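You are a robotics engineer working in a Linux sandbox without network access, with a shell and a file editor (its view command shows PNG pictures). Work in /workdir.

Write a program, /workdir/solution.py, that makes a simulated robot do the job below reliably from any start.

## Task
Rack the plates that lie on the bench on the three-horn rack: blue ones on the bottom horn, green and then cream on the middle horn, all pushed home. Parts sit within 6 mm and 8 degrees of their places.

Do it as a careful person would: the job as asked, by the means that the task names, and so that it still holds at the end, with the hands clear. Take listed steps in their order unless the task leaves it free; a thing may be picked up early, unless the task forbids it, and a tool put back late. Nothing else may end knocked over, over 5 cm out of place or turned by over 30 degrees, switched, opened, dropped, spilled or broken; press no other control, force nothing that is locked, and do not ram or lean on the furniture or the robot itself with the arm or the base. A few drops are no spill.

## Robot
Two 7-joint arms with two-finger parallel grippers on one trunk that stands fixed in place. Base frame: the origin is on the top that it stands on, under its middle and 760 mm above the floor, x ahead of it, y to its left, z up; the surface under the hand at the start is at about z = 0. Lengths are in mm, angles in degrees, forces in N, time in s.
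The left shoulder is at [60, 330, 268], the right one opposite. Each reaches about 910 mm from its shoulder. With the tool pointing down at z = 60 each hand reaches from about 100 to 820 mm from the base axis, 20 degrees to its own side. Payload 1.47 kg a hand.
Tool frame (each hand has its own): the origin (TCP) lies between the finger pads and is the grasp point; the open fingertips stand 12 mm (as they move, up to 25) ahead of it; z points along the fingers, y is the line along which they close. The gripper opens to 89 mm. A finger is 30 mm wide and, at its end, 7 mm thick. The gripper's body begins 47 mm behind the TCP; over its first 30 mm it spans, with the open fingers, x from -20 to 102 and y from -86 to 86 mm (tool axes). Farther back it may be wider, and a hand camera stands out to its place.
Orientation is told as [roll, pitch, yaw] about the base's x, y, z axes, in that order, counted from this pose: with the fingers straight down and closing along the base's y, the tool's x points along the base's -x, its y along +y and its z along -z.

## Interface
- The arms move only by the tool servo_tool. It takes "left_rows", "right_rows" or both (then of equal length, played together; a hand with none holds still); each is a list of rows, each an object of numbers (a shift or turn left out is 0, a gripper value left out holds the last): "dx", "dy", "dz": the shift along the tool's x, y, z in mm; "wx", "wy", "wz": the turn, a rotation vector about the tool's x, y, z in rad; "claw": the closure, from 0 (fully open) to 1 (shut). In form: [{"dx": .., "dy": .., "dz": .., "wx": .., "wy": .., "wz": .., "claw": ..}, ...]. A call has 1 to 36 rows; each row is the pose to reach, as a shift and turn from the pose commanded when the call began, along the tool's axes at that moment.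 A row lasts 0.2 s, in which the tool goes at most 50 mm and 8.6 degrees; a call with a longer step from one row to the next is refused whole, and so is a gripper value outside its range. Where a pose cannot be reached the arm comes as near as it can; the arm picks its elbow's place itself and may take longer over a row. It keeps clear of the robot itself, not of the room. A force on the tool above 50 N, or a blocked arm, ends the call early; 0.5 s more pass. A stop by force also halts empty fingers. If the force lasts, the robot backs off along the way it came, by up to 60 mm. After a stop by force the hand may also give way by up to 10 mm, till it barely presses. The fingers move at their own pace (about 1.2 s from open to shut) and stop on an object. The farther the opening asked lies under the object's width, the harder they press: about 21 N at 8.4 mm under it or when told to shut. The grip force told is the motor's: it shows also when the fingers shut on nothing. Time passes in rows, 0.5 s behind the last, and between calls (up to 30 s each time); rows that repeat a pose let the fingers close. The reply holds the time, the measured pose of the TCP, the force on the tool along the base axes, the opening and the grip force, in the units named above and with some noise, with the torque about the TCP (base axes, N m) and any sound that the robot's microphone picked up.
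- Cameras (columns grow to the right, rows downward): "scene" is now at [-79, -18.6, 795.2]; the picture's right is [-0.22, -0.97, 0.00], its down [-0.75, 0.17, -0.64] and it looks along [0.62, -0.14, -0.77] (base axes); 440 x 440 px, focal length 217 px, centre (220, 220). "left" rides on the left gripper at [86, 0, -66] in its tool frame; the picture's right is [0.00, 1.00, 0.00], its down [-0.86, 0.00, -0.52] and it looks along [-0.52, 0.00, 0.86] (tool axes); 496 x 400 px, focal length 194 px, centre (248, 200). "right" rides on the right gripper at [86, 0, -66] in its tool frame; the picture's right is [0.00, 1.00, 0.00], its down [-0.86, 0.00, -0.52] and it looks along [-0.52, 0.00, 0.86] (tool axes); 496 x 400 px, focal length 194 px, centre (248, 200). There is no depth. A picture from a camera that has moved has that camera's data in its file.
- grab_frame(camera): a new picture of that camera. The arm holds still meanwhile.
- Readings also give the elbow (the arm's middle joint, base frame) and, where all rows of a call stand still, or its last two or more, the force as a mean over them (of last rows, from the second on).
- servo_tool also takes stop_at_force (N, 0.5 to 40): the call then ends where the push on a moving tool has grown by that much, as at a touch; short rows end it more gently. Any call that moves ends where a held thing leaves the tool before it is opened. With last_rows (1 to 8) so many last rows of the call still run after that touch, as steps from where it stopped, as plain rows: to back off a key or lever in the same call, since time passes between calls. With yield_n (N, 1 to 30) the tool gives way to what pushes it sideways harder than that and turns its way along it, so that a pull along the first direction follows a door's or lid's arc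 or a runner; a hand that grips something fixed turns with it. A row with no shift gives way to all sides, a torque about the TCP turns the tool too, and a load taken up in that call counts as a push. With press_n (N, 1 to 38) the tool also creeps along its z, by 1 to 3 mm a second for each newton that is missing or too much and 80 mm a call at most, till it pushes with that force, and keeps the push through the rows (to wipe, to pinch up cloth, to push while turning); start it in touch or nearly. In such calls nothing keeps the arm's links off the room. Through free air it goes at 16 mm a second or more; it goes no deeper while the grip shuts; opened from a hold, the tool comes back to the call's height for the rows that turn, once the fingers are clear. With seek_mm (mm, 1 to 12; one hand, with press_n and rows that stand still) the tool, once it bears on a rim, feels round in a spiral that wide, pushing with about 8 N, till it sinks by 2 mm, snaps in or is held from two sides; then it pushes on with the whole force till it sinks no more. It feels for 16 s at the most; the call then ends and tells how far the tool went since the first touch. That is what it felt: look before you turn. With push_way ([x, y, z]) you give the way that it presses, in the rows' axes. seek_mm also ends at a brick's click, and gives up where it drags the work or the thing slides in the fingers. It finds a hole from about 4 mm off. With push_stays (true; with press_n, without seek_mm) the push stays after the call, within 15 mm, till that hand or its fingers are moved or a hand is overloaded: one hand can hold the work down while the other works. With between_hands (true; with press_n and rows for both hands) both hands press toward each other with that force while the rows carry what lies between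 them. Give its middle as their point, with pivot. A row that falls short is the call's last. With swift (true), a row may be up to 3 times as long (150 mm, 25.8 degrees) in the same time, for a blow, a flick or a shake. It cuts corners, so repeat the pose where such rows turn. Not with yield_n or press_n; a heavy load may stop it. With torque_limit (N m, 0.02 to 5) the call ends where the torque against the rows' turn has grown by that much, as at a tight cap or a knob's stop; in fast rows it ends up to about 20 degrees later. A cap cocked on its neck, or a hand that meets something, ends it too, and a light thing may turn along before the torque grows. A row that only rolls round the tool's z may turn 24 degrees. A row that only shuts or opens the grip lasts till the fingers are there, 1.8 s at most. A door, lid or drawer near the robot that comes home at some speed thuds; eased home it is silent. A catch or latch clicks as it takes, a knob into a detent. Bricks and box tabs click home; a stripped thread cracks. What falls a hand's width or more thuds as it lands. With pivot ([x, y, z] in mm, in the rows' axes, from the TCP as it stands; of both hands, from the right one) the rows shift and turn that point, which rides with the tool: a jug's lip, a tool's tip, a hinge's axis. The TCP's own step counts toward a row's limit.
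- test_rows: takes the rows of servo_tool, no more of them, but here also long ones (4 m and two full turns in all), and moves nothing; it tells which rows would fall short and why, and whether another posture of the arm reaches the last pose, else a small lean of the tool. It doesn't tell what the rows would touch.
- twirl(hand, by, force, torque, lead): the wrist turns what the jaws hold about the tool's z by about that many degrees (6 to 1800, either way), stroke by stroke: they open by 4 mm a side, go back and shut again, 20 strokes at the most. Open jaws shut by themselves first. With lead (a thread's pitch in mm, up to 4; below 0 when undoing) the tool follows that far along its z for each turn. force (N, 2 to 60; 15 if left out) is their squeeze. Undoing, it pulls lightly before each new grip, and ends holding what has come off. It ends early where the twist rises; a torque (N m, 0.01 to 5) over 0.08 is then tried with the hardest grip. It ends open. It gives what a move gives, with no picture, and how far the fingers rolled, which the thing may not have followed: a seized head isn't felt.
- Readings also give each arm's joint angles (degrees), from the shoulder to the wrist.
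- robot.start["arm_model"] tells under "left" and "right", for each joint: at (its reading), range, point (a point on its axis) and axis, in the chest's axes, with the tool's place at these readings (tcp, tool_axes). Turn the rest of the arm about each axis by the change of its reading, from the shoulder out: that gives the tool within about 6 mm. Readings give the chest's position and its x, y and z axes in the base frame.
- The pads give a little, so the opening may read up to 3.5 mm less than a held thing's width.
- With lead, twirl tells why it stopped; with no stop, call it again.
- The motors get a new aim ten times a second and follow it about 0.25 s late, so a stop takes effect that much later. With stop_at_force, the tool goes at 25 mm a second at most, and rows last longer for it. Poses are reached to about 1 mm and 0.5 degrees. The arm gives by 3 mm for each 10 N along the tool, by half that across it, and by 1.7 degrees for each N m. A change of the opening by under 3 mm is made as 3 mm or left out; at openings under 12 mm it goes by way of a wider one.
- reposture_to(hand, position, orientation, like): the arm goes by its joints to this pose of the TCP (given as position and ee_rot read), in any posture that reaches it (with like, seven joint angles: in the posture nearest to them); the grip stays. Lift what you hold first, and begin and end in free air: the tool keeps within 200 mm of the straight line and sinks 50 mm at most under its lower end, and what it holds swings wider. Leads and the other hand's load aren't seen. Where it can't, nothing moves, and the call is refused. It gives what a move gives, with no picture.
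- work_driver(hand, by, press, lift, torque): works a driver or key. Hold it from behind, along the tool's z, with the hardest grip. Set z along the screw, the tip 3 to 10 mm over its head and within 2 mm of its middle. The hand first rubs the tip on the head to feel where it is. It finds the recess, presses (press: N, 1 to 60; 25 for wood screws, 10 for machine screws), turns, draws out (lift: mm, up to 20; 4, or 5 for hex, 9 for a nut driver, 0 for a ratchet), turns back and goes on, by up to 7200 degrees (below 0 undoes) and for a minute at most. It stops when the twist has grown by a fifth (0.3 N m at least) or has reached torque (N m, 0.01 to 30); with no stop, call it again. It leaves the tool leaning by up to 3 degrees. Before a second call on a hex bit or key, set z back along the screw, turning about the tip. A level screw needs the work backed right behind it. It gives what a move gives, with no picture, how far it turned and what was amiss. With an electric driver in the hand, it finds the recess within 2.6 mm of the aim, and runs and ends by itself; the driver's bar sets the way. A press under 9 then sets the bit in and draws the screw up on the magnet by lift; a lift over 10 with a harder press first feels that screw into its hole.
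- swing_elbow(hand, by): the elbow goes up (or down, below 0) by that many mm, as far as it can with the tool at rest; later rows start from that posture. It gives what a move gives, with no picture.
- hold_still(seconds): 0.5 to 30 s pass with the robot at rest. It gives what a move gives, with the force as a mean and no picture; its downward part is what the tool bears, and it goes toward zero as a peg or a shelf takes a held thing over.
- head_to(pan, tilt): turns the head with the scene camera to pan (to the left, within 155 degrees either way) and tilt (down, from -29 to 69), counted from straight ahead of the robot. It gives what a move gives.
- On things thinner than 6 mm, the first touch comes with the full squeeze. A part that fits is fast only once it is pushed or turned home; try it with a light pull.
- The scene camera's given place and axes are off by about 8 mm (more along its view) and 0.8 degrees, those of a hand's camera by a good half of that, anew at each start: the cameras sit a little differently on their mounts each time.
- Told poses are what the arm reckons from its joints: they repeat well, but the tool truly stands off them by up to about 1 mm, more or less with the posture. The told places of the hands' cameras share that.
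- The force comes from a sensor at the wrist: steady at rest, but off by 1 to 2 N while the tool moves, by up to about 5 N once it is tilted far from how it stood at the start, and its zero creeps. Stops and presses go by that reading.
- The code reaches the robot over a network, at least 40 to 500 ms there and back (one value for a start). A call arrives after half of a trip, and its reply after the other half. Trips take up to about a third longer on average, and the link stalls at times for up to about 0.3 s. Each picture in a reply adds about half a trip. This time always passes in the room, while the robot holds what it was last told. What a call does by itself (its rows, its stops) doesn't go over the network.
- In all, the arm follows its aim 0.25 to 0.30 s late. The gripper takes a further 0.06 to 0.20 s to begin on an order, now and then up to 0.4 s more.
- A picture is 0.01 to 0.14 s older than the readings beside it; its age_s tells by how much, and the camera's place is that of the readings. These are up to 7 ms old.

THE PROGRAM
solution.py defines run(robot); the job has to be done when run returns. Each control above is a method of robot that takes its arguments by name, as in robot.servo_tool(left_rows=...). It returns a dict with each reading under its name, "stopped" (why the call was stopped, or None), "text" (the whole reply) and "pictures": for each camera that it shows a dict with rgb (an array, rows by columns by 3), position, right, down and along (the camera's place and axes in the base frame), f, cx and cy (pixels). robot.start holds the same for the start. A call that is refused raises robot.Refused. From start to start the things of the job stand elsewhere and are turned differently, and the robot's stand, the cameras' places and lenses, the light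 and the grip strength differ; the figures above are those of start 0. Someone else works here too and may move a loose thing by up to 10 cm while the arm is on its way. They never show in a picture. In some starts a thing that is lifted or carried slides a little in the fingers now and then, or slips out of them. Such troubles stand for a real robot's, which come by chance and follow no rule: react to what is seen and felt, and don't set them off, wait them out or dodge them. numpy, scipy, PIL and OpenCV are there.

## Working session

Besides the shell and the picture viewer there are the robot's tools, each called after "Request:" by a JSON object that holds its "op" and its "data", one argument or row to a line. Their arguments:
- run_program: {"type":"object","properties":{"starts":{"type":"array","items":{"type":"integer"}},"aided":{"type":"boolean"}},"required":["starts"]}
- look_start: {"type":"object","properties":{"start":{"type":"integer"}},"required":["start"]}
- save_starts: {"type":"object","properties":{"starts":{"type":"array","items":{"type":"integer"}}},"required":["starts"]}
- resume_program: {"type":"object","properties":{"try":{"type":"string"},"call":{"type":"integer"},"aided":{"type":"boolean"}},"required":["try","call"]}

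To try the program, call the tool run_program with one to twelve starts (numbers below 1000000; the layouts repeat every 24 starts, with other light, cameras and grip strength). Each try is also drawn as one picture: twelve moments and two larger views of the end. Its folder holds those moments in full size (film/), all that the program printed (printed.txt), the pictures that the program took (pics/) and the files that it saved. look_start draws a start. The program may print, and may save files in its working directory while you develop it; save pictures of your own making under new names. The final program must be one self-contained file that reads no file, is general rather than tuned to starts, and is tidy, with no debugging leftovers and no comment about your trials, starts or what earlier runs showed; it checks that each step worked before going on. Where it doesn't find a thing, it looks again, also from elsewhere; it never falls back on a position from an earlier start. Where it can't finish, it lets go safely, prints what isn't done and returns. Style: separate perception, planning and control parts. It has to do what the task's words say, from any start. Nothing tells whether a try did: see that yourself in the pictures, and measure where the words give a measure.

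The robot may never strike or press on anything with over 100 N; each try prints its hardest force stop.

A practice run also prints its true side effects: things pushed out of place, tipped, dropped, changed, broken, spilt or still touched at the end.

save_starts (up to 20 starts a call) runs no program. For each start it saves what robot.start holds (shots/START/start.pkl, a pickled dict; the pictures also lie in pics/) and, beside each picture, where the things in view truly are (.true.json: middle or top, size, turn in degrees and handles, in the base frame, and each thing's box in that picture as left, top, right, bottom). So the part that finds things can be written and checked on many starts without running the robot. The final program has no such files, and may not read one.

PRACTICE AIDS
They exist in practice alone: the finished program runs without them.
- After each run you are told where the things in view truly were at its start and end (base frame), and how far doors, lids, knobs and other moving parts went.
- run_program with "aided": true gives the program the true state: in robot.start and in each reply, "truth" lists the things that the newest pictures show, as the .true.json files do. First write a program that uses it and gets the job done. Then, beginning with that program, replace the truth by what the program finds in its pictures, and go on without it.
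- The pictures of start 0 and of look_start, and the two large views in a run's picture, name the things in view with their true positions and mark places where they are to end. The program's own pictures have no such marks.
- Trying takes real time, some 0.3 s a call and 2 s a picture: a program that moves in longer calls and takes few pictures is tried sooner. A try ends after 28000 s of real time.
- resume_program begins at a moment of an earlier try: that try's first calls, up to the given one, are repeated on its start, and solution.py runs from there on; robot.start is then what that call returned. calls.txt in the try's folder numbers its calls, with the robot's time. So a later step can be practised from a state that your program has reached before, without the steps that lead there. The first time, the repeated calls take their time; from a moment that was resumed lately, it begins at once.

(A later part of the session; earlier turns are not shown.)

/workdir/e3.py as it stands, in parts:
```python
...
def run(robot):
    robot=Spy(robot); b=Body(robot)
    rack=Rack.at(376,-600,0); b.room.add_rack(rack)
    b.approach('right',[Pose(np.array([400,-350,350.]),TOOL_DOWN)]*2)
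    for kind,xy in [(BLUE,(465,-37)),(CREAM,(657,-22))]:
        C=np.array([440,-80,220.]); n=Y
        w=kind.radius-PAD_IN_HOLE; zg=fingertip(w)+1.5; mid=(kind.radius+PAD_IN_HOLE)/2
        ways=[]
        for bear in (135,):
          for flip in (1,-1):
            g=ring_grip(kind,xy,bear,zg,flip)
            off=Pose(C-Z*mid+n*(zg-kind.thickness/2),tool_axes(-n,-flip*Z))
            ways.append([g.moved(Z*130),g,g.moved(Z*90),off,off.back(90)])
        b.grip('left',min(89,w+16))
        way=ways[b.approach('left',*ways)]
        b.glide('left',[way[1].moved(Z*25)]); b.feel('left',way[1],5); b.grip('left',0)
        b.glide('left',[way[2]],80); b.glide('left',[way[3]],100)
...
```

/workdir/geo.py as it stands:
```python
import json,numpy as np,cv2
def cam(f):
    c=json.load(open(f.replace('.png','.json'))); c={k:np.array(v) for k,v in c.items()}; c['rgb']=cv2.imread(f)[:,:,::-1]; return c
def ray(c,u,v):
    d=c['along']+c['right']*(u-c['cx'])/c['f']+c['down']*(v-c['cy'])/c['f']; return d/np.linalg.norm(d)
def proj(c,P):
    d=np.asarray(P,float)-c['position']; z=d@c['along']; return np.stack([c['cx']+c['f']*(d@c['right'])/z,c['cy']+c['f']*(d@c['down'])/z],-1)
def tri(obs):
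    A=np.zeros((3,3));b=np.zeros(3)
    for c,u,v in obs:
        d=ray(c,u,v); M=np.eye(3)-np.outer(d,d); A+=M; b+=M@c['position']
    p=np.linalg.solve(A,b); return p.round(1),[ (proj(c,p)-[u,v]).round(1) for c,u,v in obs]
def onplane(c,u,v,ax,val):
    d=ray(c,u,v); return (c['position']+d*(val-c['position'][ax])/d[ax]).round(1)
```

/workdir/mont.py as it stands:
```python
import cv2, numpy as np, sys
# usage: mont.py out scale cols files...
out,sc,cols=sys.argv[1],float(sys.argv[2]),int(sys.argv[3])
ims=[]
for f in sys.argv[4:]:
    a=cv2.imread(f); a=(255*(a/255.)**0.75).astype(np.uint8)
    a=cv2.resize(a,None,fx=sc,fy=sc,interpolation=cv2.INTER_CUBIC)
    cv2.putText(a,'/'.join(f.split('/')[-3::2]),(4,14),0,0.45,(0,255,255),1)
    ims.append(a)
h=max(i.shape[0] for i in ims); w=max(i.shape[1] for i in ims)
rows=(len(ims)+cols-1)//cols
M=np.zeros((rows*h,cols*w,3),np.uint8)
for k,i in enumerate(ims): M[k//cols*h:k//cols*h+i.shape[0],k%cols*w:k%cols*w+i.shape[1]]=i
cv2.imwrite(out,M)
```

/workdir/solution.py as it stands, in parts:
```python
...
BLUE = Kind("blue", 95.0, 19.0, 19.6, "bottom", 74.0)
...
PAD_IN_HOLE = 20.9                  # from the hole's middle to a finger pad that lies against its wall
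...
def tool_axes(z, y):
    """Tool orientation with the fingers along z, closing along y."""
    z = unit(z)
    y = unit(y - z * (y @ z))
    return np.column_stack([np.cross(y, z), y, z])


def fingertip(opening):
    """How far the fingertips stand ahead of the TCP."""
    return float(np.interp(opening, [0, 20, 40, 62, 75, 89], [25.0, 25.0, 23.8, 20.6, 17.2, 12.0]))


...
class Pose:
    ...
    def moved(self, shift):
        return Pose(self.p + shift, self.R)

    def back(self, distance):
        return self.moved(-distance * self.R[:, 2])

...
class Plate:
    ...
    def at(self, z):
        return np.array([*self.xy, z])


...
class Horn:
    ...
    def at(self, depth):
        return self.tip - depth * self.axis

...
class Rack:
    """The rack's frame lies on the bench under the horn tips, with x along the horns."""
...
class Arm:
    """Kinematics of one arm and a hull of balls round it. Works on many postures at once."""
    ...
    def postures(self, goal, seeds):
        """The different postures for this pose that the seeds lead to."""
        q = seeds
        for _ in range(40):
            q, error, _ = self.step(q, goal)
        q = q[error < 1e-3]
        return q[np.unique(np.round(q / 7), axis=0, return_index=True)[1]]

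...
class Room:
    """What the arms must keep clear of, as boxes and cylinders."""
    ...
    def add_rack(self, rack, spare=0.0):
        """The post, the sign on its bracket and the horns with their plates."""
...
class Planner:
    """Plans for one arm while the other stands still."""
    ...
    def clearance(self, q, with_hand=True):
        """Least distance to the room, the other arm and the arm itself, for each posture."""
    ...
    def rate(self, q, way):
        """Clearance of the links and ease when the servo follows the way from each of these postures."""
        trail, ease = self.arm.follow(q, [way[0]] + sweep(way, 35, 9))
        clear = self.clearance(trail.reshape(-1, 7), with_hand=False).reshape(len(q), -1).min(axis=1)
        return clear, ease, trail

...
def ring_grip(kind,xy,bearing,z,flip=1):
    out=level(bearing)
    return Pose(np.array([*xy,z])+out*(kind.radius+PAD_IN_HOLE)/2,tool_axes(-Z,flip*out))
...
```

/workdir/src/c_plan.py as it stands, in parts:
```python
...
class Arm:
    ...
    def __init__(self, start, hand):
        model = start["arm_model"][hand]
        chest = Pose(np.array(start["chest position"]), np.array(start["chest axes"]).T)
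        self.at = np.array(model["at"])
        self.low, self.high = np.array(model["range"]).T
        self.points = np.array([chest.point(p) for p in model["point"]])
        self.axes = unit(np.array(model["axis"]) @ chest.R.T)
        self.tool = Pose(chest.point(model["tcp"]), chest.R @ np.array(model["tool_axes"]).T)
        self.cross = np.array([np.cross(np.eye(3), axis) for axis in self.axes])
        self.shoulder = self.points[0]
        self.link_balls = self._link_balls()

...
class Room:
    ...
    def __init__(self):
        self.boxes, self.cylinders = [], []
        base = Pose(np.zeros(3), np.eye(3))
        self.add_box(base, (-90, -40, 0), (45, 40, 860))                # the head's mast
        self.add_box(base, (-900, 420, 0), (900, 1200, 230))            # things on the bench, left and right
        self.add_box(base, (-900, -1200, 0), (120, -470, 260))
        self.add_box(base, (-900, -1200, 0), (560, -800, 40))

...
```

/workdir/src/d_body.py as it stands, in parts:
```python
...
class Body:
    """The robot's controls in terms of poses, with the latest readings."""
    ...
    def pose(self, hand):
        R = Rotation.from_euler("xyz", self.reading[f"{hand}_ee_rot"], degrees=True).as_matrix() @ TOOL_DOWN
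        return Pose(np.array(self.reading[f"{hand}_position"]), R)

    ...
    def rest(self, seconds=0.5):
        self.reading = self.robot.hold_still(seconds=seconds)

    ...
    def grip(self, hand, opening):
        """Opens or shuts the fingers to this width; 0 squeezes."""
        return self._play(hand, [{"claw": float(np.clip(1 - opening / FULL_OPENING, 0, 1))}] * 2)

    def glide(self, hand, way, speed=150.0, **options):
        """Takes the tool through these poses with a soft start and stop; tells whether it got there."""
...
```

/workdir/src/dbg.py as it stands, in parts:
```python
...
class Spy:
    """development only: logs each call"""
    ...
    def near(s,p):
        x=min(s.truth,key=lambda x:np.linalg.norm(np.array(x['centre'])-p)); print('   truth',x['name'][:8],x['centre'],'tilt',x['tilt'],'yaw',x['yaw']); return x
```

```bash
cd /workdir; cat > /tmp/t2.py <<'E'
import pickle,time,sys
exec(open('solution.py').read())
np.set_printoptions(precision=0,suppress=True,linewidth=200)
st=pickle.load(open('shots/0/start.pkl','rb'))
L,Rr=Arm(st,'left'),Arm(st,'right'); rng=np.random.default_rng(0)
qL=np.array(st['left_joint angles']); qR=np.array([-49,-33,33,122,17,88,159.])
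rack=Rack.at(376,-600,0); room=Room(); room.add_rack(rack)
P=Planner(L,room,Rr,qR,89,rng)
print(P.clearance(qL))
kind=BLUE; xy=(465,-37); C=np.array([440,-80,220.]); n=Y
w=kind.radius-PAD_IN_HOLE; zg=fingertip(w)+1.5; mid=(kind.radius+PAD_IN_HOLE)/2
for bear in (135,90,45,180):
  for flip in (1,-1):
    g=ring_grip(kind,xy,bear,zg,flip)
    off=Pose(C-Z*mid+n*(zg-kind.thickness/2),tool_axes(-n,-flip*Z))
    way=[g.moved(Z*130),g,g.moved(Z*90),off,off.back(90)]
    q=L.postures(way[0],rng.uniform(L.low,L.high,(200,7)))
    c0=P.clearance(q); cl,ea,tr=P.rate(q,way)
    k=np.argsort(-np.minimum(np.minimum(cl,ea),c0))[:3]
    for i in k: print(bear,flip,len(q),q[i],tr[i,-1],c0[i].round(),cl[i].round(),ea[i].round())
E
python3 /tmp/t2.py
```

```text
[2.]
135 1 61 [-134.  -38.  173.   77. -175.  -66.   83.] [-161.  -52.  170.  118.  -76.  -95.  -78.] 91.0 22.0 -1.0
135 1 61 [-143.   -9. -175.  120.   -1.   51.  -92.] [-164.  -19. -175.  136.  100.   83. -175.] 99.0 75.0 -1.0
135 1 61 [-123.   -9.  164.  120.    3.   51.  -96.] [-130.  -28.  142.  136.  110.  100. -175.] 80.0 75.0 -1.0
135 -1 51 [-84. -16. 123. 119.  17.  53.  75.] [-130.  -28.  138.  137.  109.  102.  -65.] 35.0 35.0 30.0
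135 -1 51 [-88. -14. 128. 120.  14.  53.  77.] [-132.  -27.  141.  137.  108.  101.  -65.] 40.0 40.0 27.0
135 -1 51 [-90. -14. 130. 120.  13.  52.  77.] [-133.  -27.  142.  137.  107.  100.  -65.] 42.0 42.0 26.0
90 1 62 [-175.  -15. -146.  115.  -11.   53. -135.] [-174.  -23. -172.  136.  101.   83. -175.] 113.0 75.0 -1.0
90 1 62 [-147.  -13. -175.  115.   -1.   52. -142.] [-174.  -23. -173.  136.  101.   84. -175.] 102.0 75.0 -1.0
90 1 62 [-138.  -13.  175.  115.    1.   52. -144.] [-144.  -24.  156.  136.  107.   94. -175.] 94.0 75.0 -1.0
90 -1 63 [-82. -29. 111. 113.  32.  59.  15.] [-127.  -29.  136.  137.  109.  103.  -65.] 32.0 32.0 32.0
90 -1 63 [-89. -23. 121. 114.  23.  56.  21.] [-133.  -27.  142.  137.  107.  100.  -65.] 40.0 40.0 26.0
90 -1 63 [-76. -41. 101. 112.  44.  66.   7.] [-121.  -33.  129.  137.  112.  108.  -63.] 26.0 10.0 39.0
45 1 53 [-89. -42. 111. 102.  42.  67. 144.] [-127.  -29.  135.  137.  110.  104.  116.] 40.0 38.0 31.0
45 1 53 [-98. -31. 126. 103.  29.  61. 152.] [-137.  -26.  147.  137.  106.   98.  114.] 51.0 51.0 22.0
45 1 53 [-108.  -26.  139.  104.   19.   58.  158.] [-147.  -23.  157.  137.  104.   94.  113.] 64.0 64.0 12.0
45 -1 62 [-94. -35. 120. 103.  34.  63. -31.] [-133.  -27.  142.  137.  107.  100.  -65.] 46.0 46.0 26.0
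45 -1 62 [-95. -33. 122. 103.  32.  62. -30.] [-135.  -26.  144.  137.  107.  100.  -66.] 48.0 48.0 25.0
45 -1 62 [-97. -32. 124. 103.  30.  61. -29.] [-136.  -26.  145.  137.  106.   99.  -66.] 50.0 50.0 23.0
180 1 56 [-103.  -55.  117.   74. -131.  -78.  106.] [-155.  -53.  163.  118.  -73.  -95.  -77.] 58.0 22.0 -1.0
180 1 56 [-114.  -12.  160.  116.    5.   52.  -47.] [ -97.  -62.  107.  141.  139.  132. -175.] 70.0 37.0 -1.0
180 1 56 [-109.  -49.  132.   72. -144.  -73.  113.] [-159.  -52.  168.  118.  -75.  -95.  -78.] 65.0 22.0 -1.0
180 -1 51 [-129.  -12.  175.  116.    1.   52.  136.] [-147.  -24.  156.  137.  104.   94.  -67.] 86.0 75.0 -1.0
180 -1 51 [-122.  -12.  168.  116.    3.   52.  134.] [-147.  -24.  156.  137.  104.   94.  -67.] 79.0 75.0 -1.0
180 -1 51 [-107.  -51.  127.   73. -140.  -75.  -69.] [-116. -116.   81.  117.   47.  -95. -150.] 62.0 30.0 -1.0
```

```bash
cd /workdir; python3 mont.py pics/a.png 0.95 4 $(for s in 1 2 3 5 8 10 13 16 20 21 22 23; do echo shots/$s/pics/000_scene.png; done); python3 - <<'E'
from geo import *
A=cam('runs/004_start0/pics/021_scene.png');B=cam('runs/004_start0/pics/019_scene.png')
for n,a,b in [('pad far R',(1262,490),(213,1233)),('pad far L',(1216,468),(134,1233))]:
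    print(n,tri([(A,(a[0]-880)/2,a[1]/2),(B,b[0]/2,(b[1]-880)/2)]))
for s in (20,21,22,23):
    th={}
    for c in ['scene','left','right']:
        for t in json.load(open(f'shots/{s}/pics/000_{c}.true.json'))['things']:
            th[(t['name'][:9],tuple(int(x) for x in t['centre']))]=t
    print(s,sorted(th))
E
```

```text
pad far R (array([ 496.5,  567.6, -161.2]), [array([ 0.1, -0.1]), array([-0.1,  0.1])])
pad far L (array([314.7, 524.4, 131.8]), [array([-0.9,  0.7]), array([ 0.5, -1.2])])
20 [('check sca', (390, -880, 9)), ('five-kilo', (233, -600, 145)), ('half-kilo', (509, -692, 6)), ('half-kilo', (657, -365, 6)), ('half-kilo', (683, -7, 6)), ('half-kilo', (719, -741, 6)), ('loading p', (30, -875, 105)), ('one-and-a', (229, -600, 600)), ('one-and-a', (248, -600, 601)), ('one-kilo ', (464, 203, 8)), ('one-kilo ', (687, -539, 8)), ('one-kilo ', (697, 173, 8)), ('one-kilo ', (708, -172, 8)), ('two-kilo ', (453, -40, 10)), ('two-kilo ', (458, -490, 10)), ('two-kilo ', (470, -265, 10))]
21 [('five-kilo', (234, -600, 145)), ('half-kilo', (501, -680, 6)), ('half-kilo', (690, -365, 6)), ('half-kilo', (699, -718, 6)), ('half-kilo', (716, -17, 6)), ('one-and-a', (248, -600, 601)), ('one-kilo ', (481, 189, 8)), ('one-kilo ', (679, 165, 8)), ('one-kilo ', (689, -534, 8)), ('one-kilo ', (693, -193, 8)), ('two-kilo ', (464, -266, 10)), ('two-kilo ', (476, -494, 10)), ('two-kilo ', (488, -36, 10))]
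22 [('half-kilo', (503, -701, 6)), ('half-kilo', (682, -751, 6)), ('half-kilo', (703, -360, 6)), ('half-kilo', (711, -13, 6)), ('one-and-a', (230, -600, 600)), ('one-and-a', (248, -600, 601)), ('one-kilo ', (463, 159, 8)), ('one-kilo ', (665, 195, 8)), ('one-kilo ', (687, -559, 8)), ('one-kilo ', (696, -187, 8)), ('two-kilo ', (441, -497, 10)), ('two-kilo ', (466, -256, 10)), ('two-kilo ', (475, -40, 10))]
23 [('five-kilo', (234, -600, 145)), ('half-kilo', (492, -698, 6)), ('half-kilo', (656, -740, 6)), ('half-kilo', (658, -374, 6)), ('half-kilo', (680, -8, 6)), ('one-and-a', (230, -600, 600)), ('one-and-a', (248, -600, 601)), ('one-kilo ', (480, 188, 8)), ('one-kilo ', (682, 169, 8)), ('one-kilo ', (696, -181, 8)), ('one-kilo ', (706, -552, 8)), ('two-kilo ', (443, -507, 10)), ('two-kilo ', (455, -284, 10)), ('two-kilo ', (474, -30, 10))]
```

View /workdir/pics/a.png

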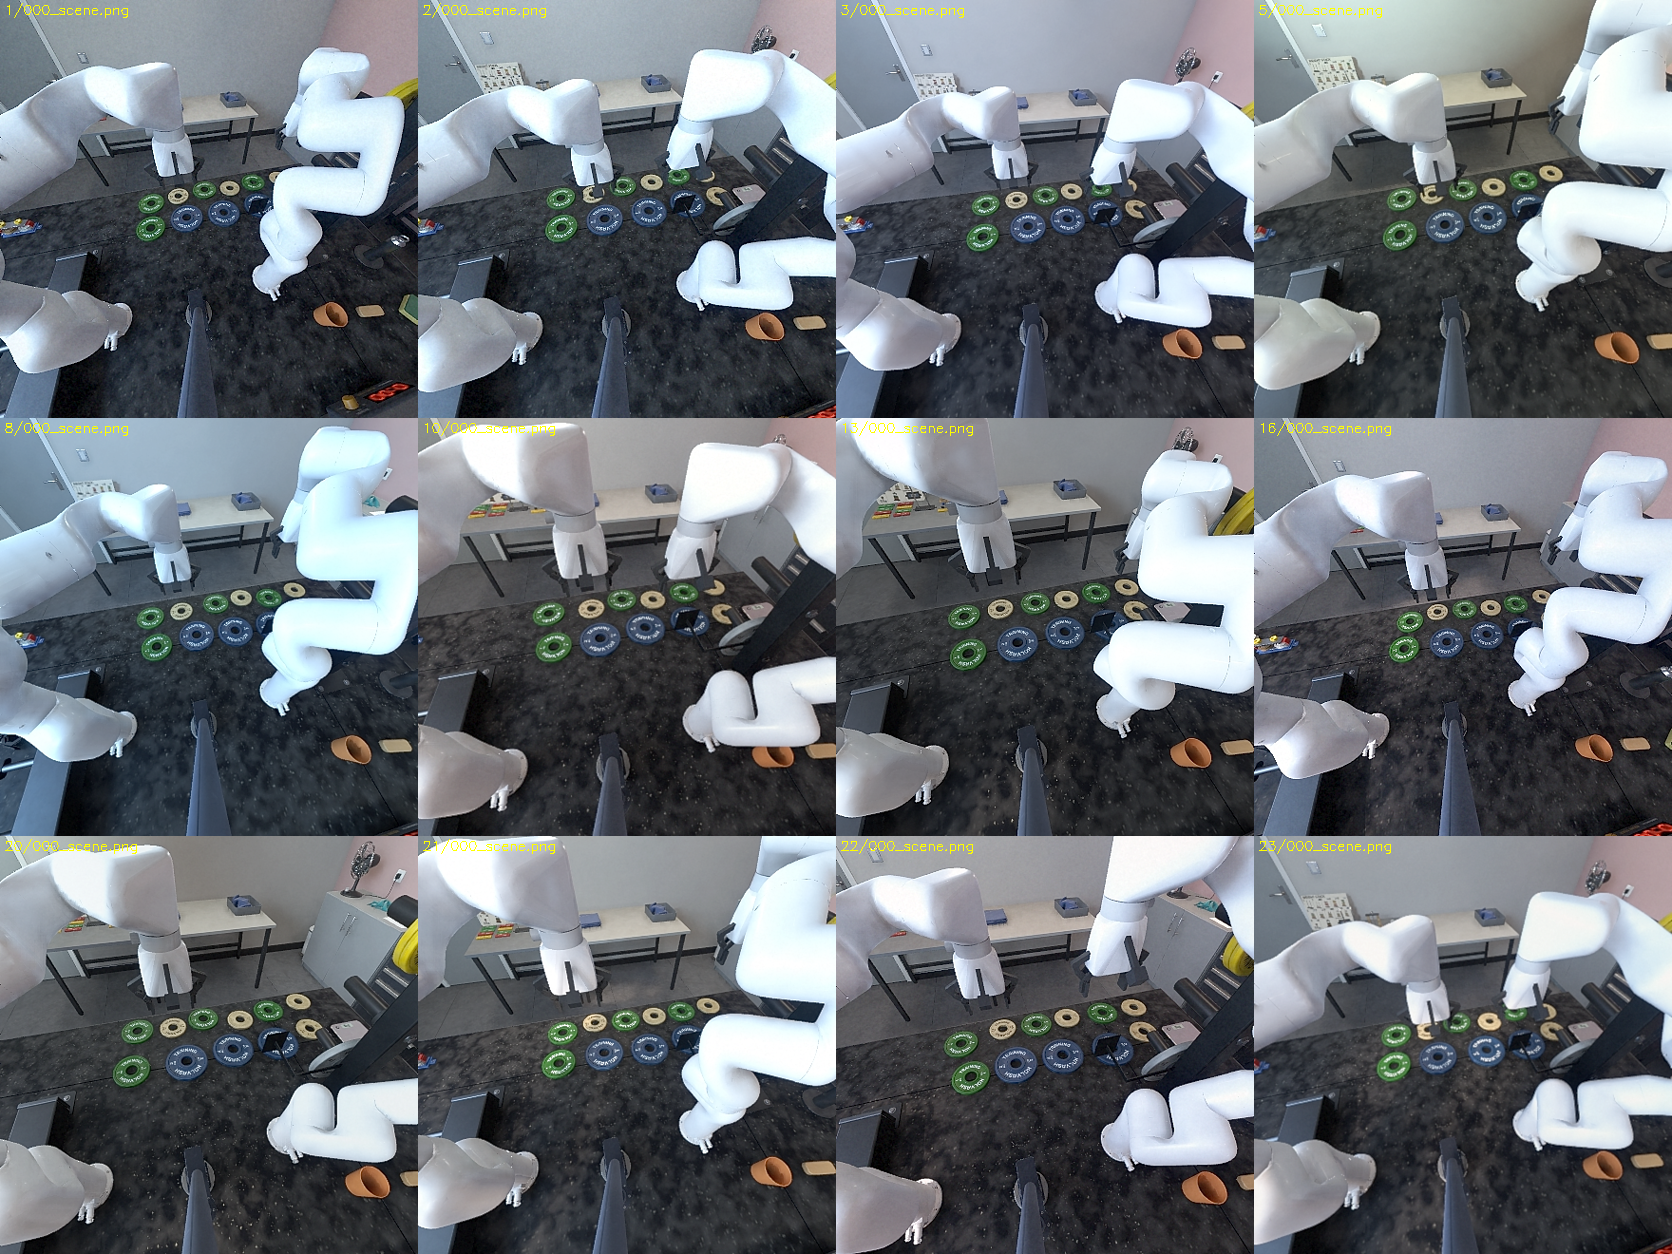

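```bash
cd /workdir; sed -i 's/(-900, 420, 0), (900, 1200, 230)/(-900, 440, 0), (900, 1200, 170)/; s/(-900, -1200, 0), (120, -470, 260)/(-900, -1200, 0), (100, -490, 220)/' src/c_plan.py; sed -i 's/for bear in (135,):/for bear in (135,45):/' e3.py; cat src/a_base.py src/c_plan.py src/d_body.py src/dbg.py e3.py > solution.py
```

```text
(no output)
```

Request:
{"op": "run_program", "data": {
  "starts": [0],
  "aided": true
}}

```text
start 0: the program ran to its end; ended at 70 s after 39 calls; force stops 0; side effects: plate blue is still touched; picture: runs/008_start0/film.png
truly, at the start (base frame, mm): two-kilo weight plate middle [465.0, -37.0, 10.0], turned 87.0 degrees; two-kilo weight plate middle [475.0, -482.0, 10.0], turned 87.0 degrees; two-kilo weight plate middle [460.0, -251.0, 10.0], turned 90.0 degrees; one-kilo weight plate middle [478.0, 193.0, 8.0], turned 88.0 degrees; one-kilo weight plate middle [661.0, 170.0, 8.0], turned 87.0 degrees; one-kilo weight plate middle [705.0, -191.0, 8.0], turned 94.0 degrees; one-kilo weight plate middle [682.0, -543.0, 8.0], turned 99.0 degrees; half-kilo weight plate middle [468.0, -677.0, 6.0], turned 87.0 degrees; half-kilo weight plate middle [657.0, -22.0, 6.0], turned 91.0 degrees; half-kilo weight plate middle [680.0, -360.0, 6.0], turned 90.0 degrees; half-kilo weight plate middle [676.0, -754.0, 6.0], turned 107.0 degrees; one-and-a-half-kilo weight plate middle [248.0, -600.0, 601.0], turned 95.0 degrees; one-and-a-half-kilo weight plate middle [229.0, -600.0, 600.0], turned 92.0 degrees; five-kilo weight plate middle [233.0, -600.0, 145.0], turned 92.0 degrees
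truly, at the end (base frame, mm): two-kilo weight plate middle [389.0, -604.0, 142.0], turned 85.0 degrees; two-kilo weight plate middle [475.0, -482.0, 10.0], turned 87.0 degrees; two-kilo weight plate middle [460.0, -251.0, 10.0], turned 90.0 degrees; one-kilo weight plate middle [478.0, 193.0, 8.0], turned 88.0 degrees; one-kilo weight plate middle [661.0, 170.0, 8.0], turned 87.0 degrees; one-kilo weight plate middle [705.0, -191.0, 8.0], turned 94.0 degrees; one-kilo weight plate middle [682.0, -543.0, 8.0], turned 99.0 degrees; half-kilo weight plate middle [468.0, -677.0, 6.0], turned 87.0 degrees; half-kilo weight plate middle [657.0, -22.0, 6.0], turned 91.0 degrees; half-kilo weight plate middle [680.0, -360.0, 6.0], turned 90.0 degrees; half-kilo weight plate middle [676.0, -754.0, 6.0], turned 107.0 degrees; five-kilo weight plate middle [233.0, -600.0, 145.0], turned 92.0 degrees; check scale tare button middle [476.0, -825.0, 19.0], slid to -0.0 (shut 0.0, open 2.0); check scale middle [390.0, -880.0, 9.0], turned 90.0 degrees; one-and-a-half-kilo weight plate middle [248.0, -600.0, 601.0], turned 95.0 degrees; one-and-a-half-kilo weight plate middle [229.0, -600.0, 600.0], turned 92.0 degrees
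truly, parts that move: check scale tare button slides from 0 (shut) to 2 (open) mm: -0 at the start, -0 to -0 on the way, -0 at the end
179.8] F[0.6,0.2,-20.0] T[0.4,0.03,0.06] g73.8/20.7 q[28,25,-4,131,113,83,-67]  
  #25 hold_ r t42.9 p[433.8,-80.6,293.6] e[-0.1,-44.8,0.2] F[1.6,-1.0,2.5] T[-0.15,0.34,-0.06] g18.9/20.6 q[27,-27,14,146,-43,32,-107]  
  #26 servo2 l t44.4 p[441.7,-72.8,165.0] e[90.8,0.0,-179.9] F[-1.1,-2.0,-10.1] T[-0.02,0.02,-0.06] g88.9/1.4 q[28,25,-4,130,113,83,-67]  
  #27 hold_ l t45.6 p[441.7,-72.8,164.9] e[90.8,-0.1,-179.9] F[-0.7,-2.1,-10.1] T[-0.03,0.02,-0.13] g88.9/1.8 q[28,25,-4,130,113,83,-67]  
  #27 hold_ r t45.6 p[433.9,-80.4,289.2] e[0.8,-44.9,-0.4] F[3.0,1.3,-1.9] T[0.39,0.25,0.12] g18.9/21.2 q[26,-27,14,146,-44,31,-106]  
  #28 servo10 l t48.3 p[439.8,21.3,162.3] e[90.2,-0.3,-180.0] F[0.5,0.1,-0.2] T[-0.03,-0.01,-0.07] g87.8/0.1 q[20,22,-10,136,101,90,-68]  
  #29 hold_ l t51.0 p[439.9,21.0,162.5] e[90.2,-0.2,180.0] F[0.3,0.0,0.0] T[-0.01,0.0,-0.05] g87.8/0.0 q[20,22,-10,136,101,90,-68]  
  #29 hold_ r t51.0 p[433.7,-82.0,284.7] e[-0.2,-44.3,0.2] F[1.7,-0.8,-11.7] T[0.07,0.55,0.08] g18.9/21.1 q[26,-26,14,146,-44,32,-107]  
  #30 grab_frame {'camera': 'left'}
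   truth two-kilo [442.0, -82.0, 208.0] tilt 90 yaw -180.0
  #31 grab_frame {'camera': 'right'}
  #32 servo10 l t54.3 p[339.4,168.9,262.9] e[89.7,-0.1,-179.9] F[0.5,0.2,-0.2] T[-0.04,0.0,-0.08] g87.8/0.2 q[5,-12,-24,157,72,96,-56]  
  #33 servo31 r t62.1 p[442.8,-591.4,239.6] e[4.9,-44.3,-93.4] F[0.6,-0.3,-18.5] T[0.36,0.18,-0.06] g18.9/21.4 q[-14,-11,-5,137,-58,51,-71]  
  #34 hold_ l t63.3 p[339.6,168.5,262.8] e[89.7,-0.1,-180.0] F[0.7,-0.1,-0.1] T[-0.01,0.0,-0.11] g87.8/0.1 q[5,-12,-24,157,72,96,-56]  
  #34 hold_ r t63.3 p[442.7,-591.6,239.6] e[4.9,-44.3,-93.4] F[0.7,-0.5,-18.4] T[0.36,0.17,-0.06] g18.9/21.0 q[-14,-11,-5,137,-58,51,-71]  
  #35 grab_frame {'camera': 'right'}
   truth two-kilo [447.0, -601.0, 153.0] tilt 87 yaw 86.0
  #36 servo7 r t65.7 p[392.5,-594.1,229.3] e[4.3,-44.7,-93.0] F[1.3,-0.4,-18.5] T[0.35,0.18,-0.1] g18.9/21.0 q[-18,-20,-4,146,-60,49,-71]  
  #37 servo26 r t68.1 p[382.9,-592.5,229.1] e[4.9,-44.8,-93.1] F[5.9,0.2,-18.3] T[0.4,-0.06,-0.14] g18.9/21.5 q[-19,-22,-5,149,-61,48,-71] {'stop_at_force': 6.0} STOP
  #38 hold_ l t69.3 p[339.6,168.5,262.8] e[89.7,-0.1,-180.0] F[0.5,0.0,-0.1] T[-0.02,0.0,-0.08] g87.8/0.0 q[5,-12,-24,157,72,96,-56]  
  #38 hold_ r t69.3 p[382.9,-592.6,229.1] e[4.8,-44.7,-93.3] F[5.9,-0.5,-20.2] T[0.38,-0.07,-0.11] g18.9/20.9 q[-19,-22,-4,148,-61,48,-71]  
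  #39 grab_frame {'camera': 'right'}
   truth two-kilo [389.0, -604.0, 142.0] tilt 86 yaw 85.0
```

```bash
cd /workdir; head -28 runs/008_start0/printed.txt; R=runs/008_start0/pics; python3 mont.py pics/a.png 1.3 3 $(ls $R/*.png | tail -9)
```

```text
  #1 repos r t1.3 p[400.5,-349.8,349.9] e[0.0,0.3,0.0] F[-0.1,0.1,-0.1] T[-0.01,-0.02,0.01] g88.9/0.0 q[-49,-33,33,121,17,88,159]  
  #2 servo2 l t2.4 p[319.6,-27.5,389.5] e[0.0,0.0,0.0] F[-0.1,0.0,-0.1] T[-0.01,-0.02,0.0] g88.9/0.1 q[52,-6,2,97,0,89,-126]  
  #3 repos l t4.4 p[385.5,-41.3,309.5] e[1.3,3.6,44.4] F[-0.1,-0.1,-0.1] T[0.0,0.0,0.01] g88.9/0.1 q[47,4,0,99,4,79,-89]  
  #4 repos l t6.0 p[447.5,-31.9,225.3] e[3.2,1.8,89.6] F[0.2,0.5,0.2] T[-0.07,0.03,0.01] g88.9/0.1 q[56,13,-16,102,8,68,-53]  
  #5 repos l t7.7 p[506.3,4.4,148.0] e[0.0,-0.1,135.1] F[-0.1,0.2,-0.6] T[-0.04,-0.01,0.0] g88.9/0.0 q[58,22,-25,104,11,56,-16]  
  #6 servo6 l t9.6 p[506.2,3.5,45.5] e[0.0,0.1,135.0] F[-0.1,0.1,-0.2] T[0.0,0.0,0.0] g88.9/0.0 q[55,32,-21,108,16,43,-20]  
  #7 servo9 l t12.1 p[505.7,3.7,17.7] e[0.0,0.0,135.0] F[0.0,0.1,0.0] T[-0.01,0.01,0.01] g88.9/0.1 q[54,35,-19,108,17,40,-20] {'stop_at_force': 5.0} 
  #8 servo2 l t14.3 p[505.9,3.6,17.9] e[0.0,0.2,135.1] F[-1.0,0.2,0.6] T[-0.18,-0.07,-0.19] g73.8/20.8 q[54,35,-19,108,17,40,-20]  
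  #9 servo8 l t16.9 p[504.3,5.8,106.7] e[-0.6,-0.7,134.7] F[-0.9,-0.1,-19.3] T[0.69,-0.75,-0.03] g74.5/21.1 q[58,25,-24,106,12,51,-17]  
  #10 servo28 l t23.3 p[440.4,-70.9,162.3] e[90.6,-0.6,-179.8] F[0.4,0.0,-19.8] T[0.19,0.01,-0.06] g74.5/20.9 q[28,25,-4,131,113,83,-67]  
  #11 grab_frame {'camera': 'left'}
   truth two-kilo [441.0, -82.0, 221.0] tilt 89 yaw 179.0
  #12 servo2 r t25.3 p[400.2,-350.1,350.3] e[0.0,0.1,0.0] F[0.1,-0.1,0.2] T[0.02,0.02,0.0] g50.0/0.1 q[-48,-33,32,121,17,88,159]  
  #13 repos r t27.2 p[402.5,-321.5,347.5] e[-6.9,4.8,57.2] F[0.2,-0.2,0.3] T[0.04,0.03,0.0] g50.0/0.0 q[-33,-34,29,125,8,81,114]  
  #14 repos r t29.0 p[405.5,-288.8,349.2] e[-2.7,16.2,115.4] F[0.4,0.0,0.6] T[0.03,0.07,-0.02] g50.0/0.1 q[-19,-36,26,128,1,76,68]  
  #15 repos r t30.8 p[407.4,-247.8,353.3] e[15.3,19.3,178.0] F[0.8,-0.5,1.0] T[0.09,0.15,0.0] g50.0/0.1 q[-6,-37,24,132,-6,69,22]  
  #16 repos r t32.6 p[402.6,-197.9,360.1] e[31.7,2.8,-123.3] F[1.0,-0.8,1.6] T[0.14,0.23,0.02] g50.0/0.1 q[9,-39,21,136,-15,63,-24]  
  #17 repos r t34.4 p[386.9,-141.5,365.8] e[30.8,-24.6,-69.7] F[1.5,-0.9,1.9] T[0.14,0.36,0.05] g50.0/0.0 q[21,-40,19,139,-21,57,-70]  
  #18 repos r t36.3 p[355.9,-79.3,371.2] e[-0.2,-44.9,0.1] F[1.4,-1.1,1.9] T[0.1,0.36,0.11] g50.0/0.0 q[37,-41,16,143,-30,51,-115]  
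  #19 grab_frame {'camera': 'right'}
  #20 grab_frame {'camera': 'left'}
  #21 servo10 r t39.5 p[434.0,-80.4,294.2] e[-0.1,-44.9,-0.2] F[1.6,-1.0,2.1] T[0.08,0.4,0.09] g50.0/0.0 q[27,-27,14,145,-43,33,-107]  
  #22 grab_frame {'camera': 'right'}
  #23 grab_frame {'camera': 'scene'}
  #24 servo2 r t41.7 p[433.9,-80.7,293.6] e[-0.1,-44.8,0.2] F[1.7,-1.5,2.3] T[-0.19,0.3,-0.05] g18.9/21.5 q[27,-27,14,146,-43,32,-107]  
  #25 hold_ l t42.9 p[440.2,-70.6,162.0] e[90.6,-0.5,-179.8] F[0.6,0.2,-20.0] T[0.4,0.03,0.06] g73.8/20.7 q[28,25,-4,131,113,83,-67]  
  #25 hold_ r t42.9 p[433.8,-80.6,293.6] e[-0.1,-44.8,0.2] F[1.6,-1.0,2.5] T[-0.15,0.34,-0.06] g18.9/20.6 q[27,-27,14,146,-43,32,-107]  
  #26 servo2 l t44.4 p[441.7,-72.8,165.0] e[90.8,0.0,-179.9] F[-1.1,-2.0,-10.1] T[-0.02,0.02,-0.06] g88.9/1.4 q[28,25,-4,130,113,83,-67]  
```

View /workdir/pics/a.png

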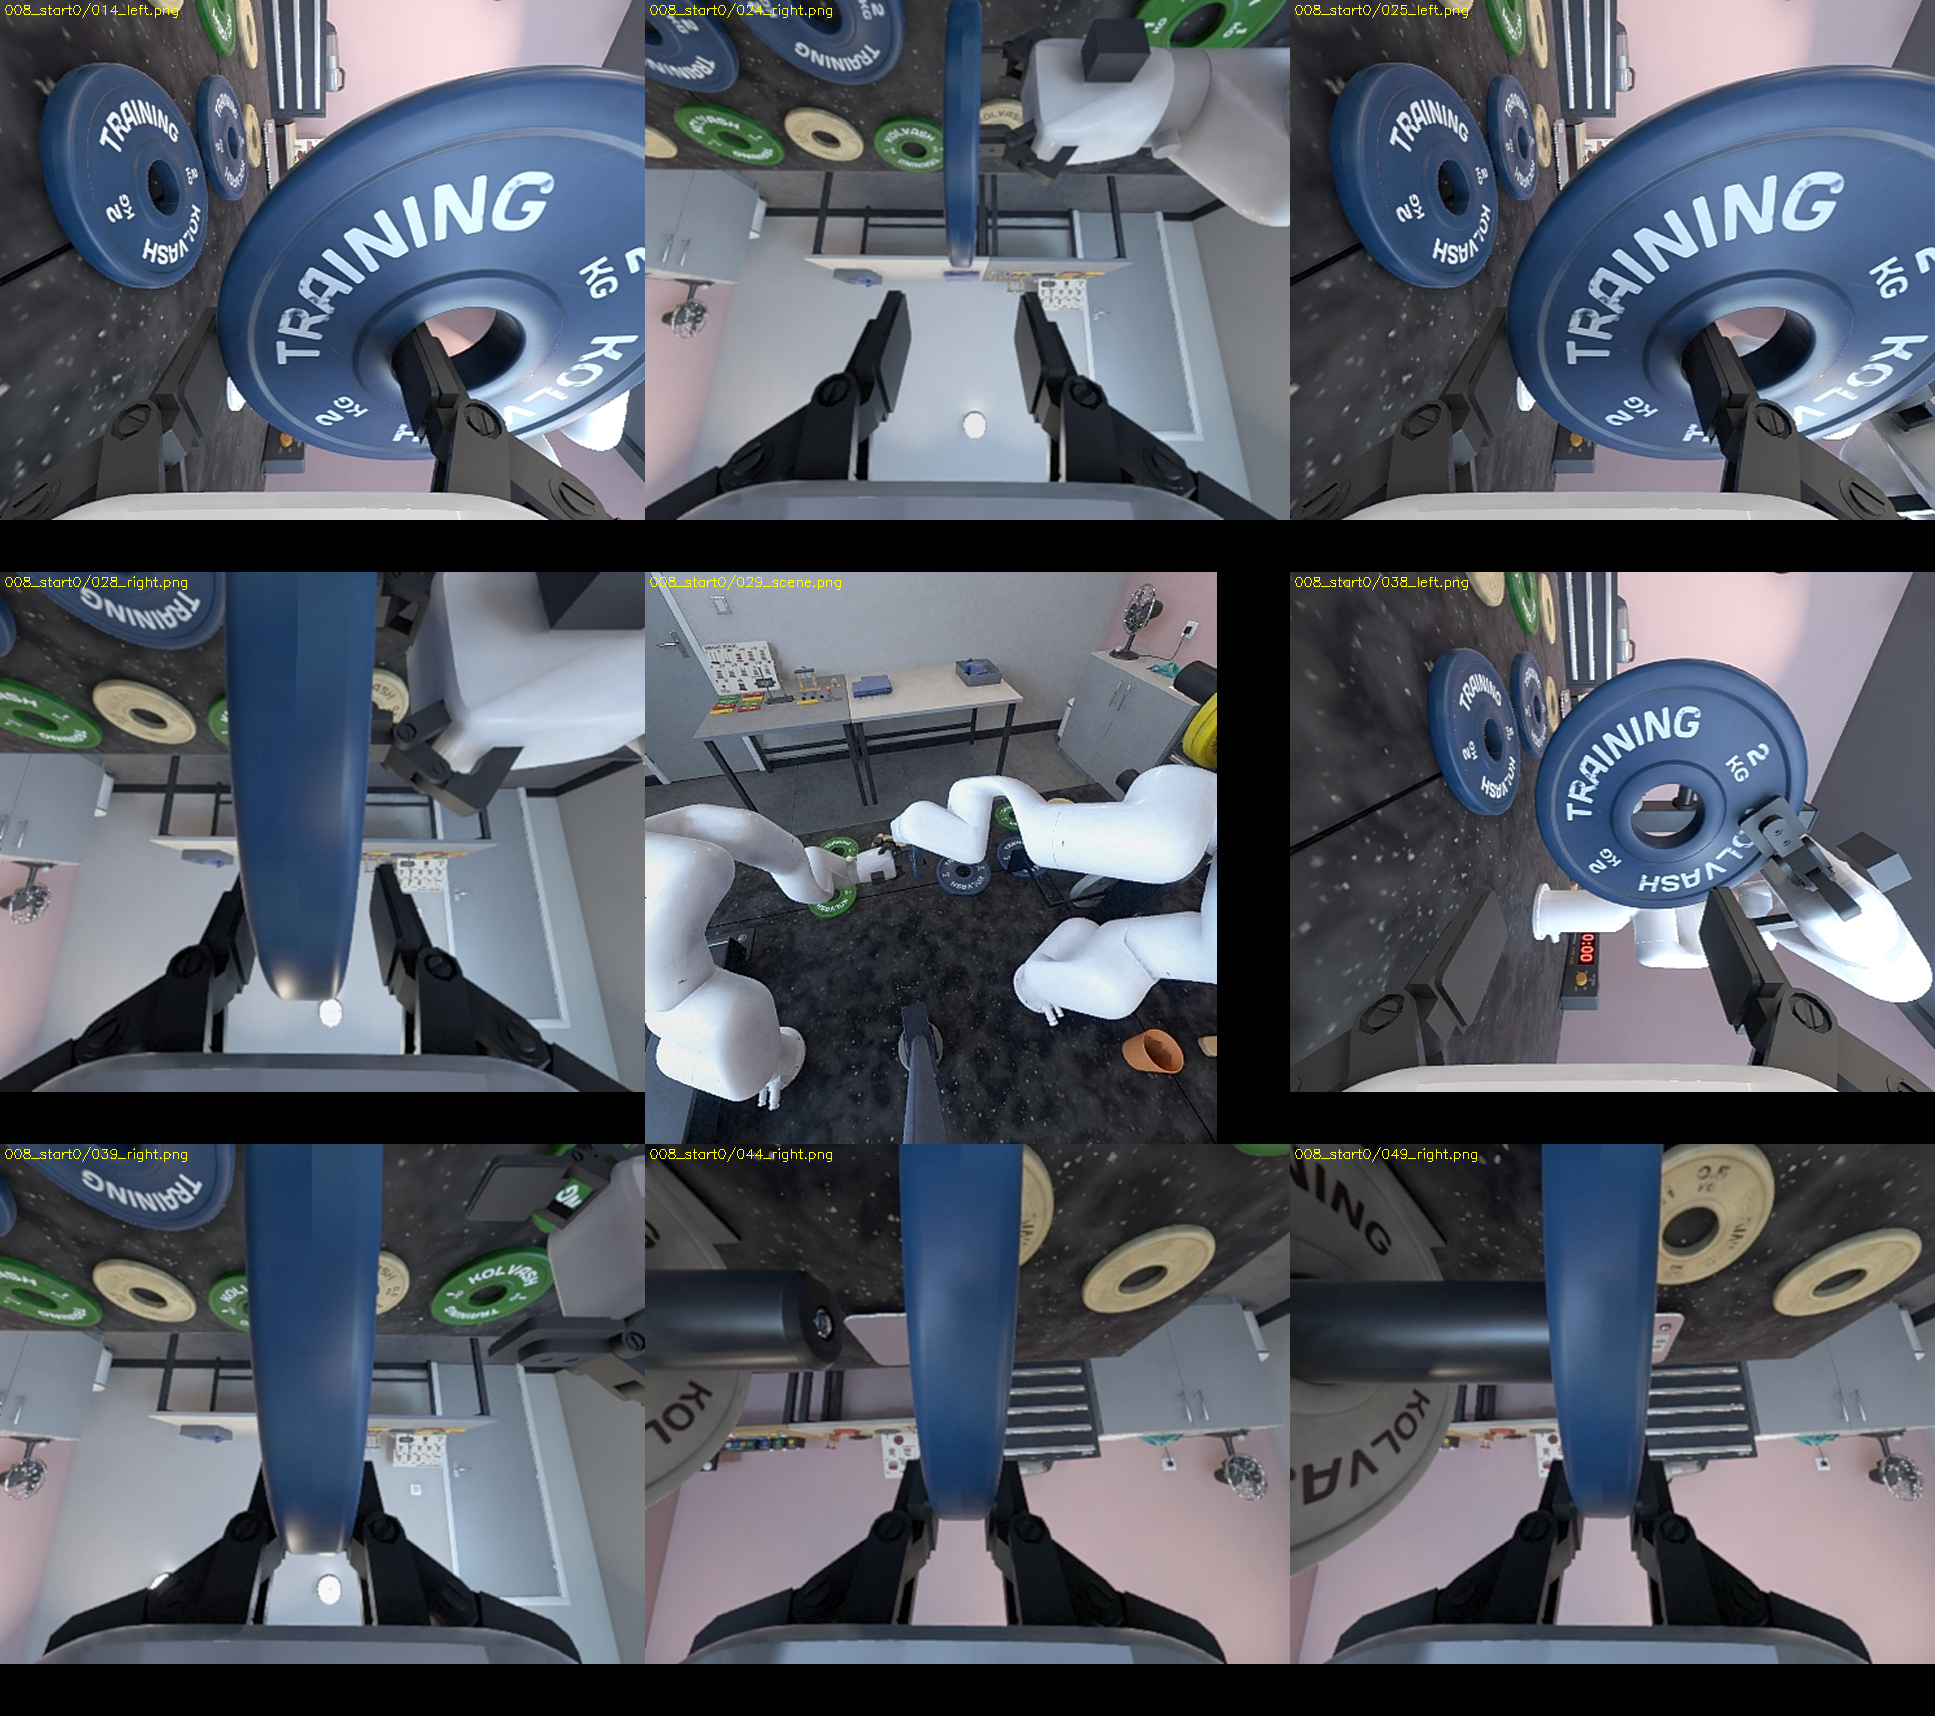

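```bash
cd /workdir; python3 - <<'E'
import pickle
st=pickle.load(open('shots/0/start.pkl','rb'))
open('src/model0.py','w').write('MODEL0='+repr(st['arm_model'])+'\n')
E
sed -n '1,/^def run/p' e3.py | head -n -1 > src/expgeo.py
cat > e4.py <<'E'
def run(robot):
    print(robot.start.keys())
    robot.start.setdefault('arm_model',MODEL0)
    robot=Spy(robot); b=Body(robot); C=np.array([440,-80,220.])
    def look():
        robot.grab_frame(camera='left'); t=robot.near(C); P=b.pose('right'); print('   in hand',(np.array(t['centre'])-P.p)@P.R, np.linalg.norm(np.array(t['centre'])-P.p))
    look()
    b.grip('left',89); b.rest(); look()
    b.grip('right',0); b.rest(); look()
    b.glide('left',[b.pose('left').back(90)],60); b.rest(); look()
    b.rest(5); look()
    b.grip('right',0); b.rest(); look()
    b.glide('right',[b.pose('right').moved(Z*10)],30); b.rest(); look()
    b.glide('right',[b.pose('right').moved(Z*10)],30); b.rest(); look()
    b.glide('right',[b.pose('right').moved(-Y*60)],100); b.rest(); look()
    b.glide('right',[b.pose('right').moved(Y*60)],100); b.rest(); look()
    b.glide('right',[b.pose('right').moved(-Y*100+Z*60)],200); b.rest(); look()
    b.glide('right',[b.pose('right').moved(Y*100-Z*60)],200); b.rest(); look()
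    b.rest(20); look()
E
cat src/a_base.py src/c_plan.py src/d_body.py src/dbg.py src/model0.py src/expgeo.py e4.py > solution.py; sed -n 22,27p runs/008_start0/calls.txt
```

```text
22 39.7 s grab_frame
23 39.9 s grab_frame
24 41.7 s servo_tool
25 42.9 s hold_still
26 44.4 s servo_tool
27 45.6 s hold_still
```

Request:
{"op": "resume_program", "data": {
  "try": "008_start0",
  "call": 25,
  "aided": true
}}

```text
start 0: the program ran to its end; ended at 104 s after 35 calls; force stops 0; side effects: plate blue is still touched; picture: runs/009_start0/film.png
truly, at the start (base frame, mm): two-kilo weight plate middle [465.0, -37.0, 10.0], turned 87.0 degrees; two-kilo weight plate middle [475.0, -482.0, 10.0], turned 87.0 degrees; two-kilo weight plate middle [460.0, -251.0, 10.0], turned 90.0 degrees; one-kilo weight plate middle [478.0, 193.0, 8.0], turned 88.0 degrees; one-kilo weight plate middle [661.0, 170.0, 8.0], turned 87.0 degrees; one-kilo weight plate middle [705.0, -191.0, 8.0], turned 94.0 degrees; one-kilo weight plate middle [682.0, -543.0, 8.0], turned 99.0 degrees; half-kilo weight plate middle [468.0, -677.0, 6.0], turned 87.0 degrees; half-kilo weight plate middle [657.0, -22.0, 6.0], turned 91.0 degrees; half-kilo weight plate middle [680.0, -360.0, 6.0], turned 90.0 degrees; half-kilo weight plate middle [676.0, -754.0, 6.0], turned 107.0 degrees; one-and-a-half-kilo weight plate middle [248.0, -600.0, 601.0], turned 95.0 degrees; one-and-a-half-kilo weight plate middle [229.0, -600.0, 600.0], turned 92.0 degrees; five-kilo weight plate middle [233.0, -600.0, 145.0], turned 92.0 degrees
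truly, at the end (base frame, mm): two-kilo weight plate middle [443.0, -81.0, 234.0], turned -180.0 degrees; two-kilo weight plate middle [475.0, -482.0, 10.0], turned 87.0 degrees; two-kilo weight plate middle [460.0, -251.0, 10.0], turned 90.0 degrees; one-kilo weight plate middle [478.0, 193.0, 8.0], turned 88.0 degrees; one-kilo weight plate middle [661.0, 170.0, 8.0], turned 87.0 degrees; one-kilo weight plate middle [705.0, -191.0, 8.0], turned 94.0 degrees; one-kilo weight plate middle [682.0, -543.0, 8.0], turned 99.0 degrees; half-kilo weight plate middle [468.0, -677.0, 6.0], turned 87.0 degrees; half-kilo weight plate middle [657.0, -22.0, 6.0], turned 91.0 degrees; half-kilo weight plate middle [680.0, -360.0, 6.0], turned 90.0 degrees; half-kilo weight plate middle [676.0, -754.0, 6.0], turned 107.0 degrees
,151,-40,33,-119]  
  #23 hold_ l t71.4 p[441.3,18.2,164.6] e[90.7,0.0,-179.8] F[0.4,-0.2,-0.3] T[-0.04,0.0,-0.06] g88.9/0.0 q[20,22,-10,136,102,90,-68]  
  #23 hold_ r t71.4 p[433.0,-140.6,313.0] e[-0.4,-44.4,0.3] F[1.5,-1.0,-17.9] T[0.09,0.51,0.1] g18.9/21.1 q[29,-36,4,151,-40,33,-119]  
  #24 grab_frame {'camera': 'left'}
   truth two-kilo [442.0, -141.0, 239.0] tilt 90 yaw -180.0
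   in hand [45.3 -0.  59.2] 74.54636141355257
  #25 servo6 r t73.6 p[433.7,-80.8,314.7] e[-0.4,-44.5,0.3] F[1.7,-0.9,-17.8] T[0.09,0.52,0.09] g18.9/20.9 q[29,-28,12,143,-40,36,-111]  
  #26 hold_ l t74.8 p[441.3,18.2,164.5] e[90.7,0.0,-179.8] F[0.4,0.0,0.0] T[0.01,0.0,-0.07] g88.9/0.1 q[20,22,-10,136,102,90,-68]  
  #26 hold_ r t74.8 p[433.8,-81.0,314.5] e[-0.4,-44.5,0.3] F[1.5,-0.8,-17.9] T[0.08,0.51,0.08] g18.9/20.5 q[29,-28,12,143,-40,36,-111]  
  #27 grab_frame {'camera': 'left'}
   truth two-kilo [443.0, -81.0, 240.0] tilt 90 yaw -180.0
   in hand [45.7  0.4 59.6] 75.06590437742024
  #28 servo6 r t77.8 p[432.9,-181.3,373.4] e[-0.4,-44.4,0.3] F[1.3,-0.8,-17.7] T[0.07,0.52,0.08] g18.9/21.1 q[31,-43,-1,146,-34,42,-132]  
  #29 hold_ l t79.0 p[441.3,18.2,164.5] e[90.7,0.0,-179.8] F[0.5,0.0,-0.3] T[-0.04,-0.01,-0.08] g88.9/0.0 q[20,22,-10,136,102,90,-68]  
  #29 hold_ r t79.0 p[432.9,-181.2,373.6] e[-0.3,-44.4,0.3] F[1.4,-0.7,-17.7] T[0.06,0.53,0.07] g18.9/21.2 q[31,-43,-1,146,-34,42,-132]  
  #30 grab_frame {'camera': 'left'}
   truth two-kilo [442.0, -181.0, 299.0] tilt 90 yaw -180.0
   in hand [45.7  0.5 59.7] 75.15324344298125
  #31 servo6 r t81.3 p[433.0,-80.8,314.4] e[-0.4,-44.4,0.4] F[1.6,-0.9,-17.8] T[0.08,0.55,0.08] g18.9/21.2 q[28,-28,13,143,-40,36,-112]  
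  #32 hold_ l t82.5 p[441.3,18.2,164.6] e[90.7,0.0,-179.8] F[0.3,-0.1,-0.2] T[-0.03,-0.01,-0.04] g88.9/0.1 q[20,22,-10,136,102,90,-68]  
  #32 hold_ r t82.5 p[433.1,-81.2,314.1] e[-0.4,-44.4,0.3] F[1.7,-0.8,-17.6] T[0.07,0.57,0.08] g18.9/21.3 q[28,-28,13,143,-40,36,-112]  
  #33 grab_frame {'camera': 'left'}
   truth two-kilo [443.0, -81.0, 234.0] tilt 90 yaw -180.0
   in hand [49.   0.6 64.2] 80.7097267991907
  #34 hold_ l t103.5 p[441.3,18.2,164.5] e[90.7,0.0,-179.8] F[0.3,-0.2,0.0] T[0.01,0.0,-0.04] g88.9/0.1 q[20,22,-10,136,102,90,-68]  
  #34 hold_ r t103.5 p[433.1,-81.2,314.1] e[-0.4,-44.4,0.3] F[1.7,-0.7,-17.6] T[0.05,0.58,0.07] g18.9/20.7 q[28,-28,13,143,-40,36,-112]  
  #35 grab_frame {'camera': 'left'}
   truth two-kilo [443.0, -81.0, 234.0] tilt 90 yaw -180.0
   in hand [49.   0.6 64.2] 80.7097267991907
```

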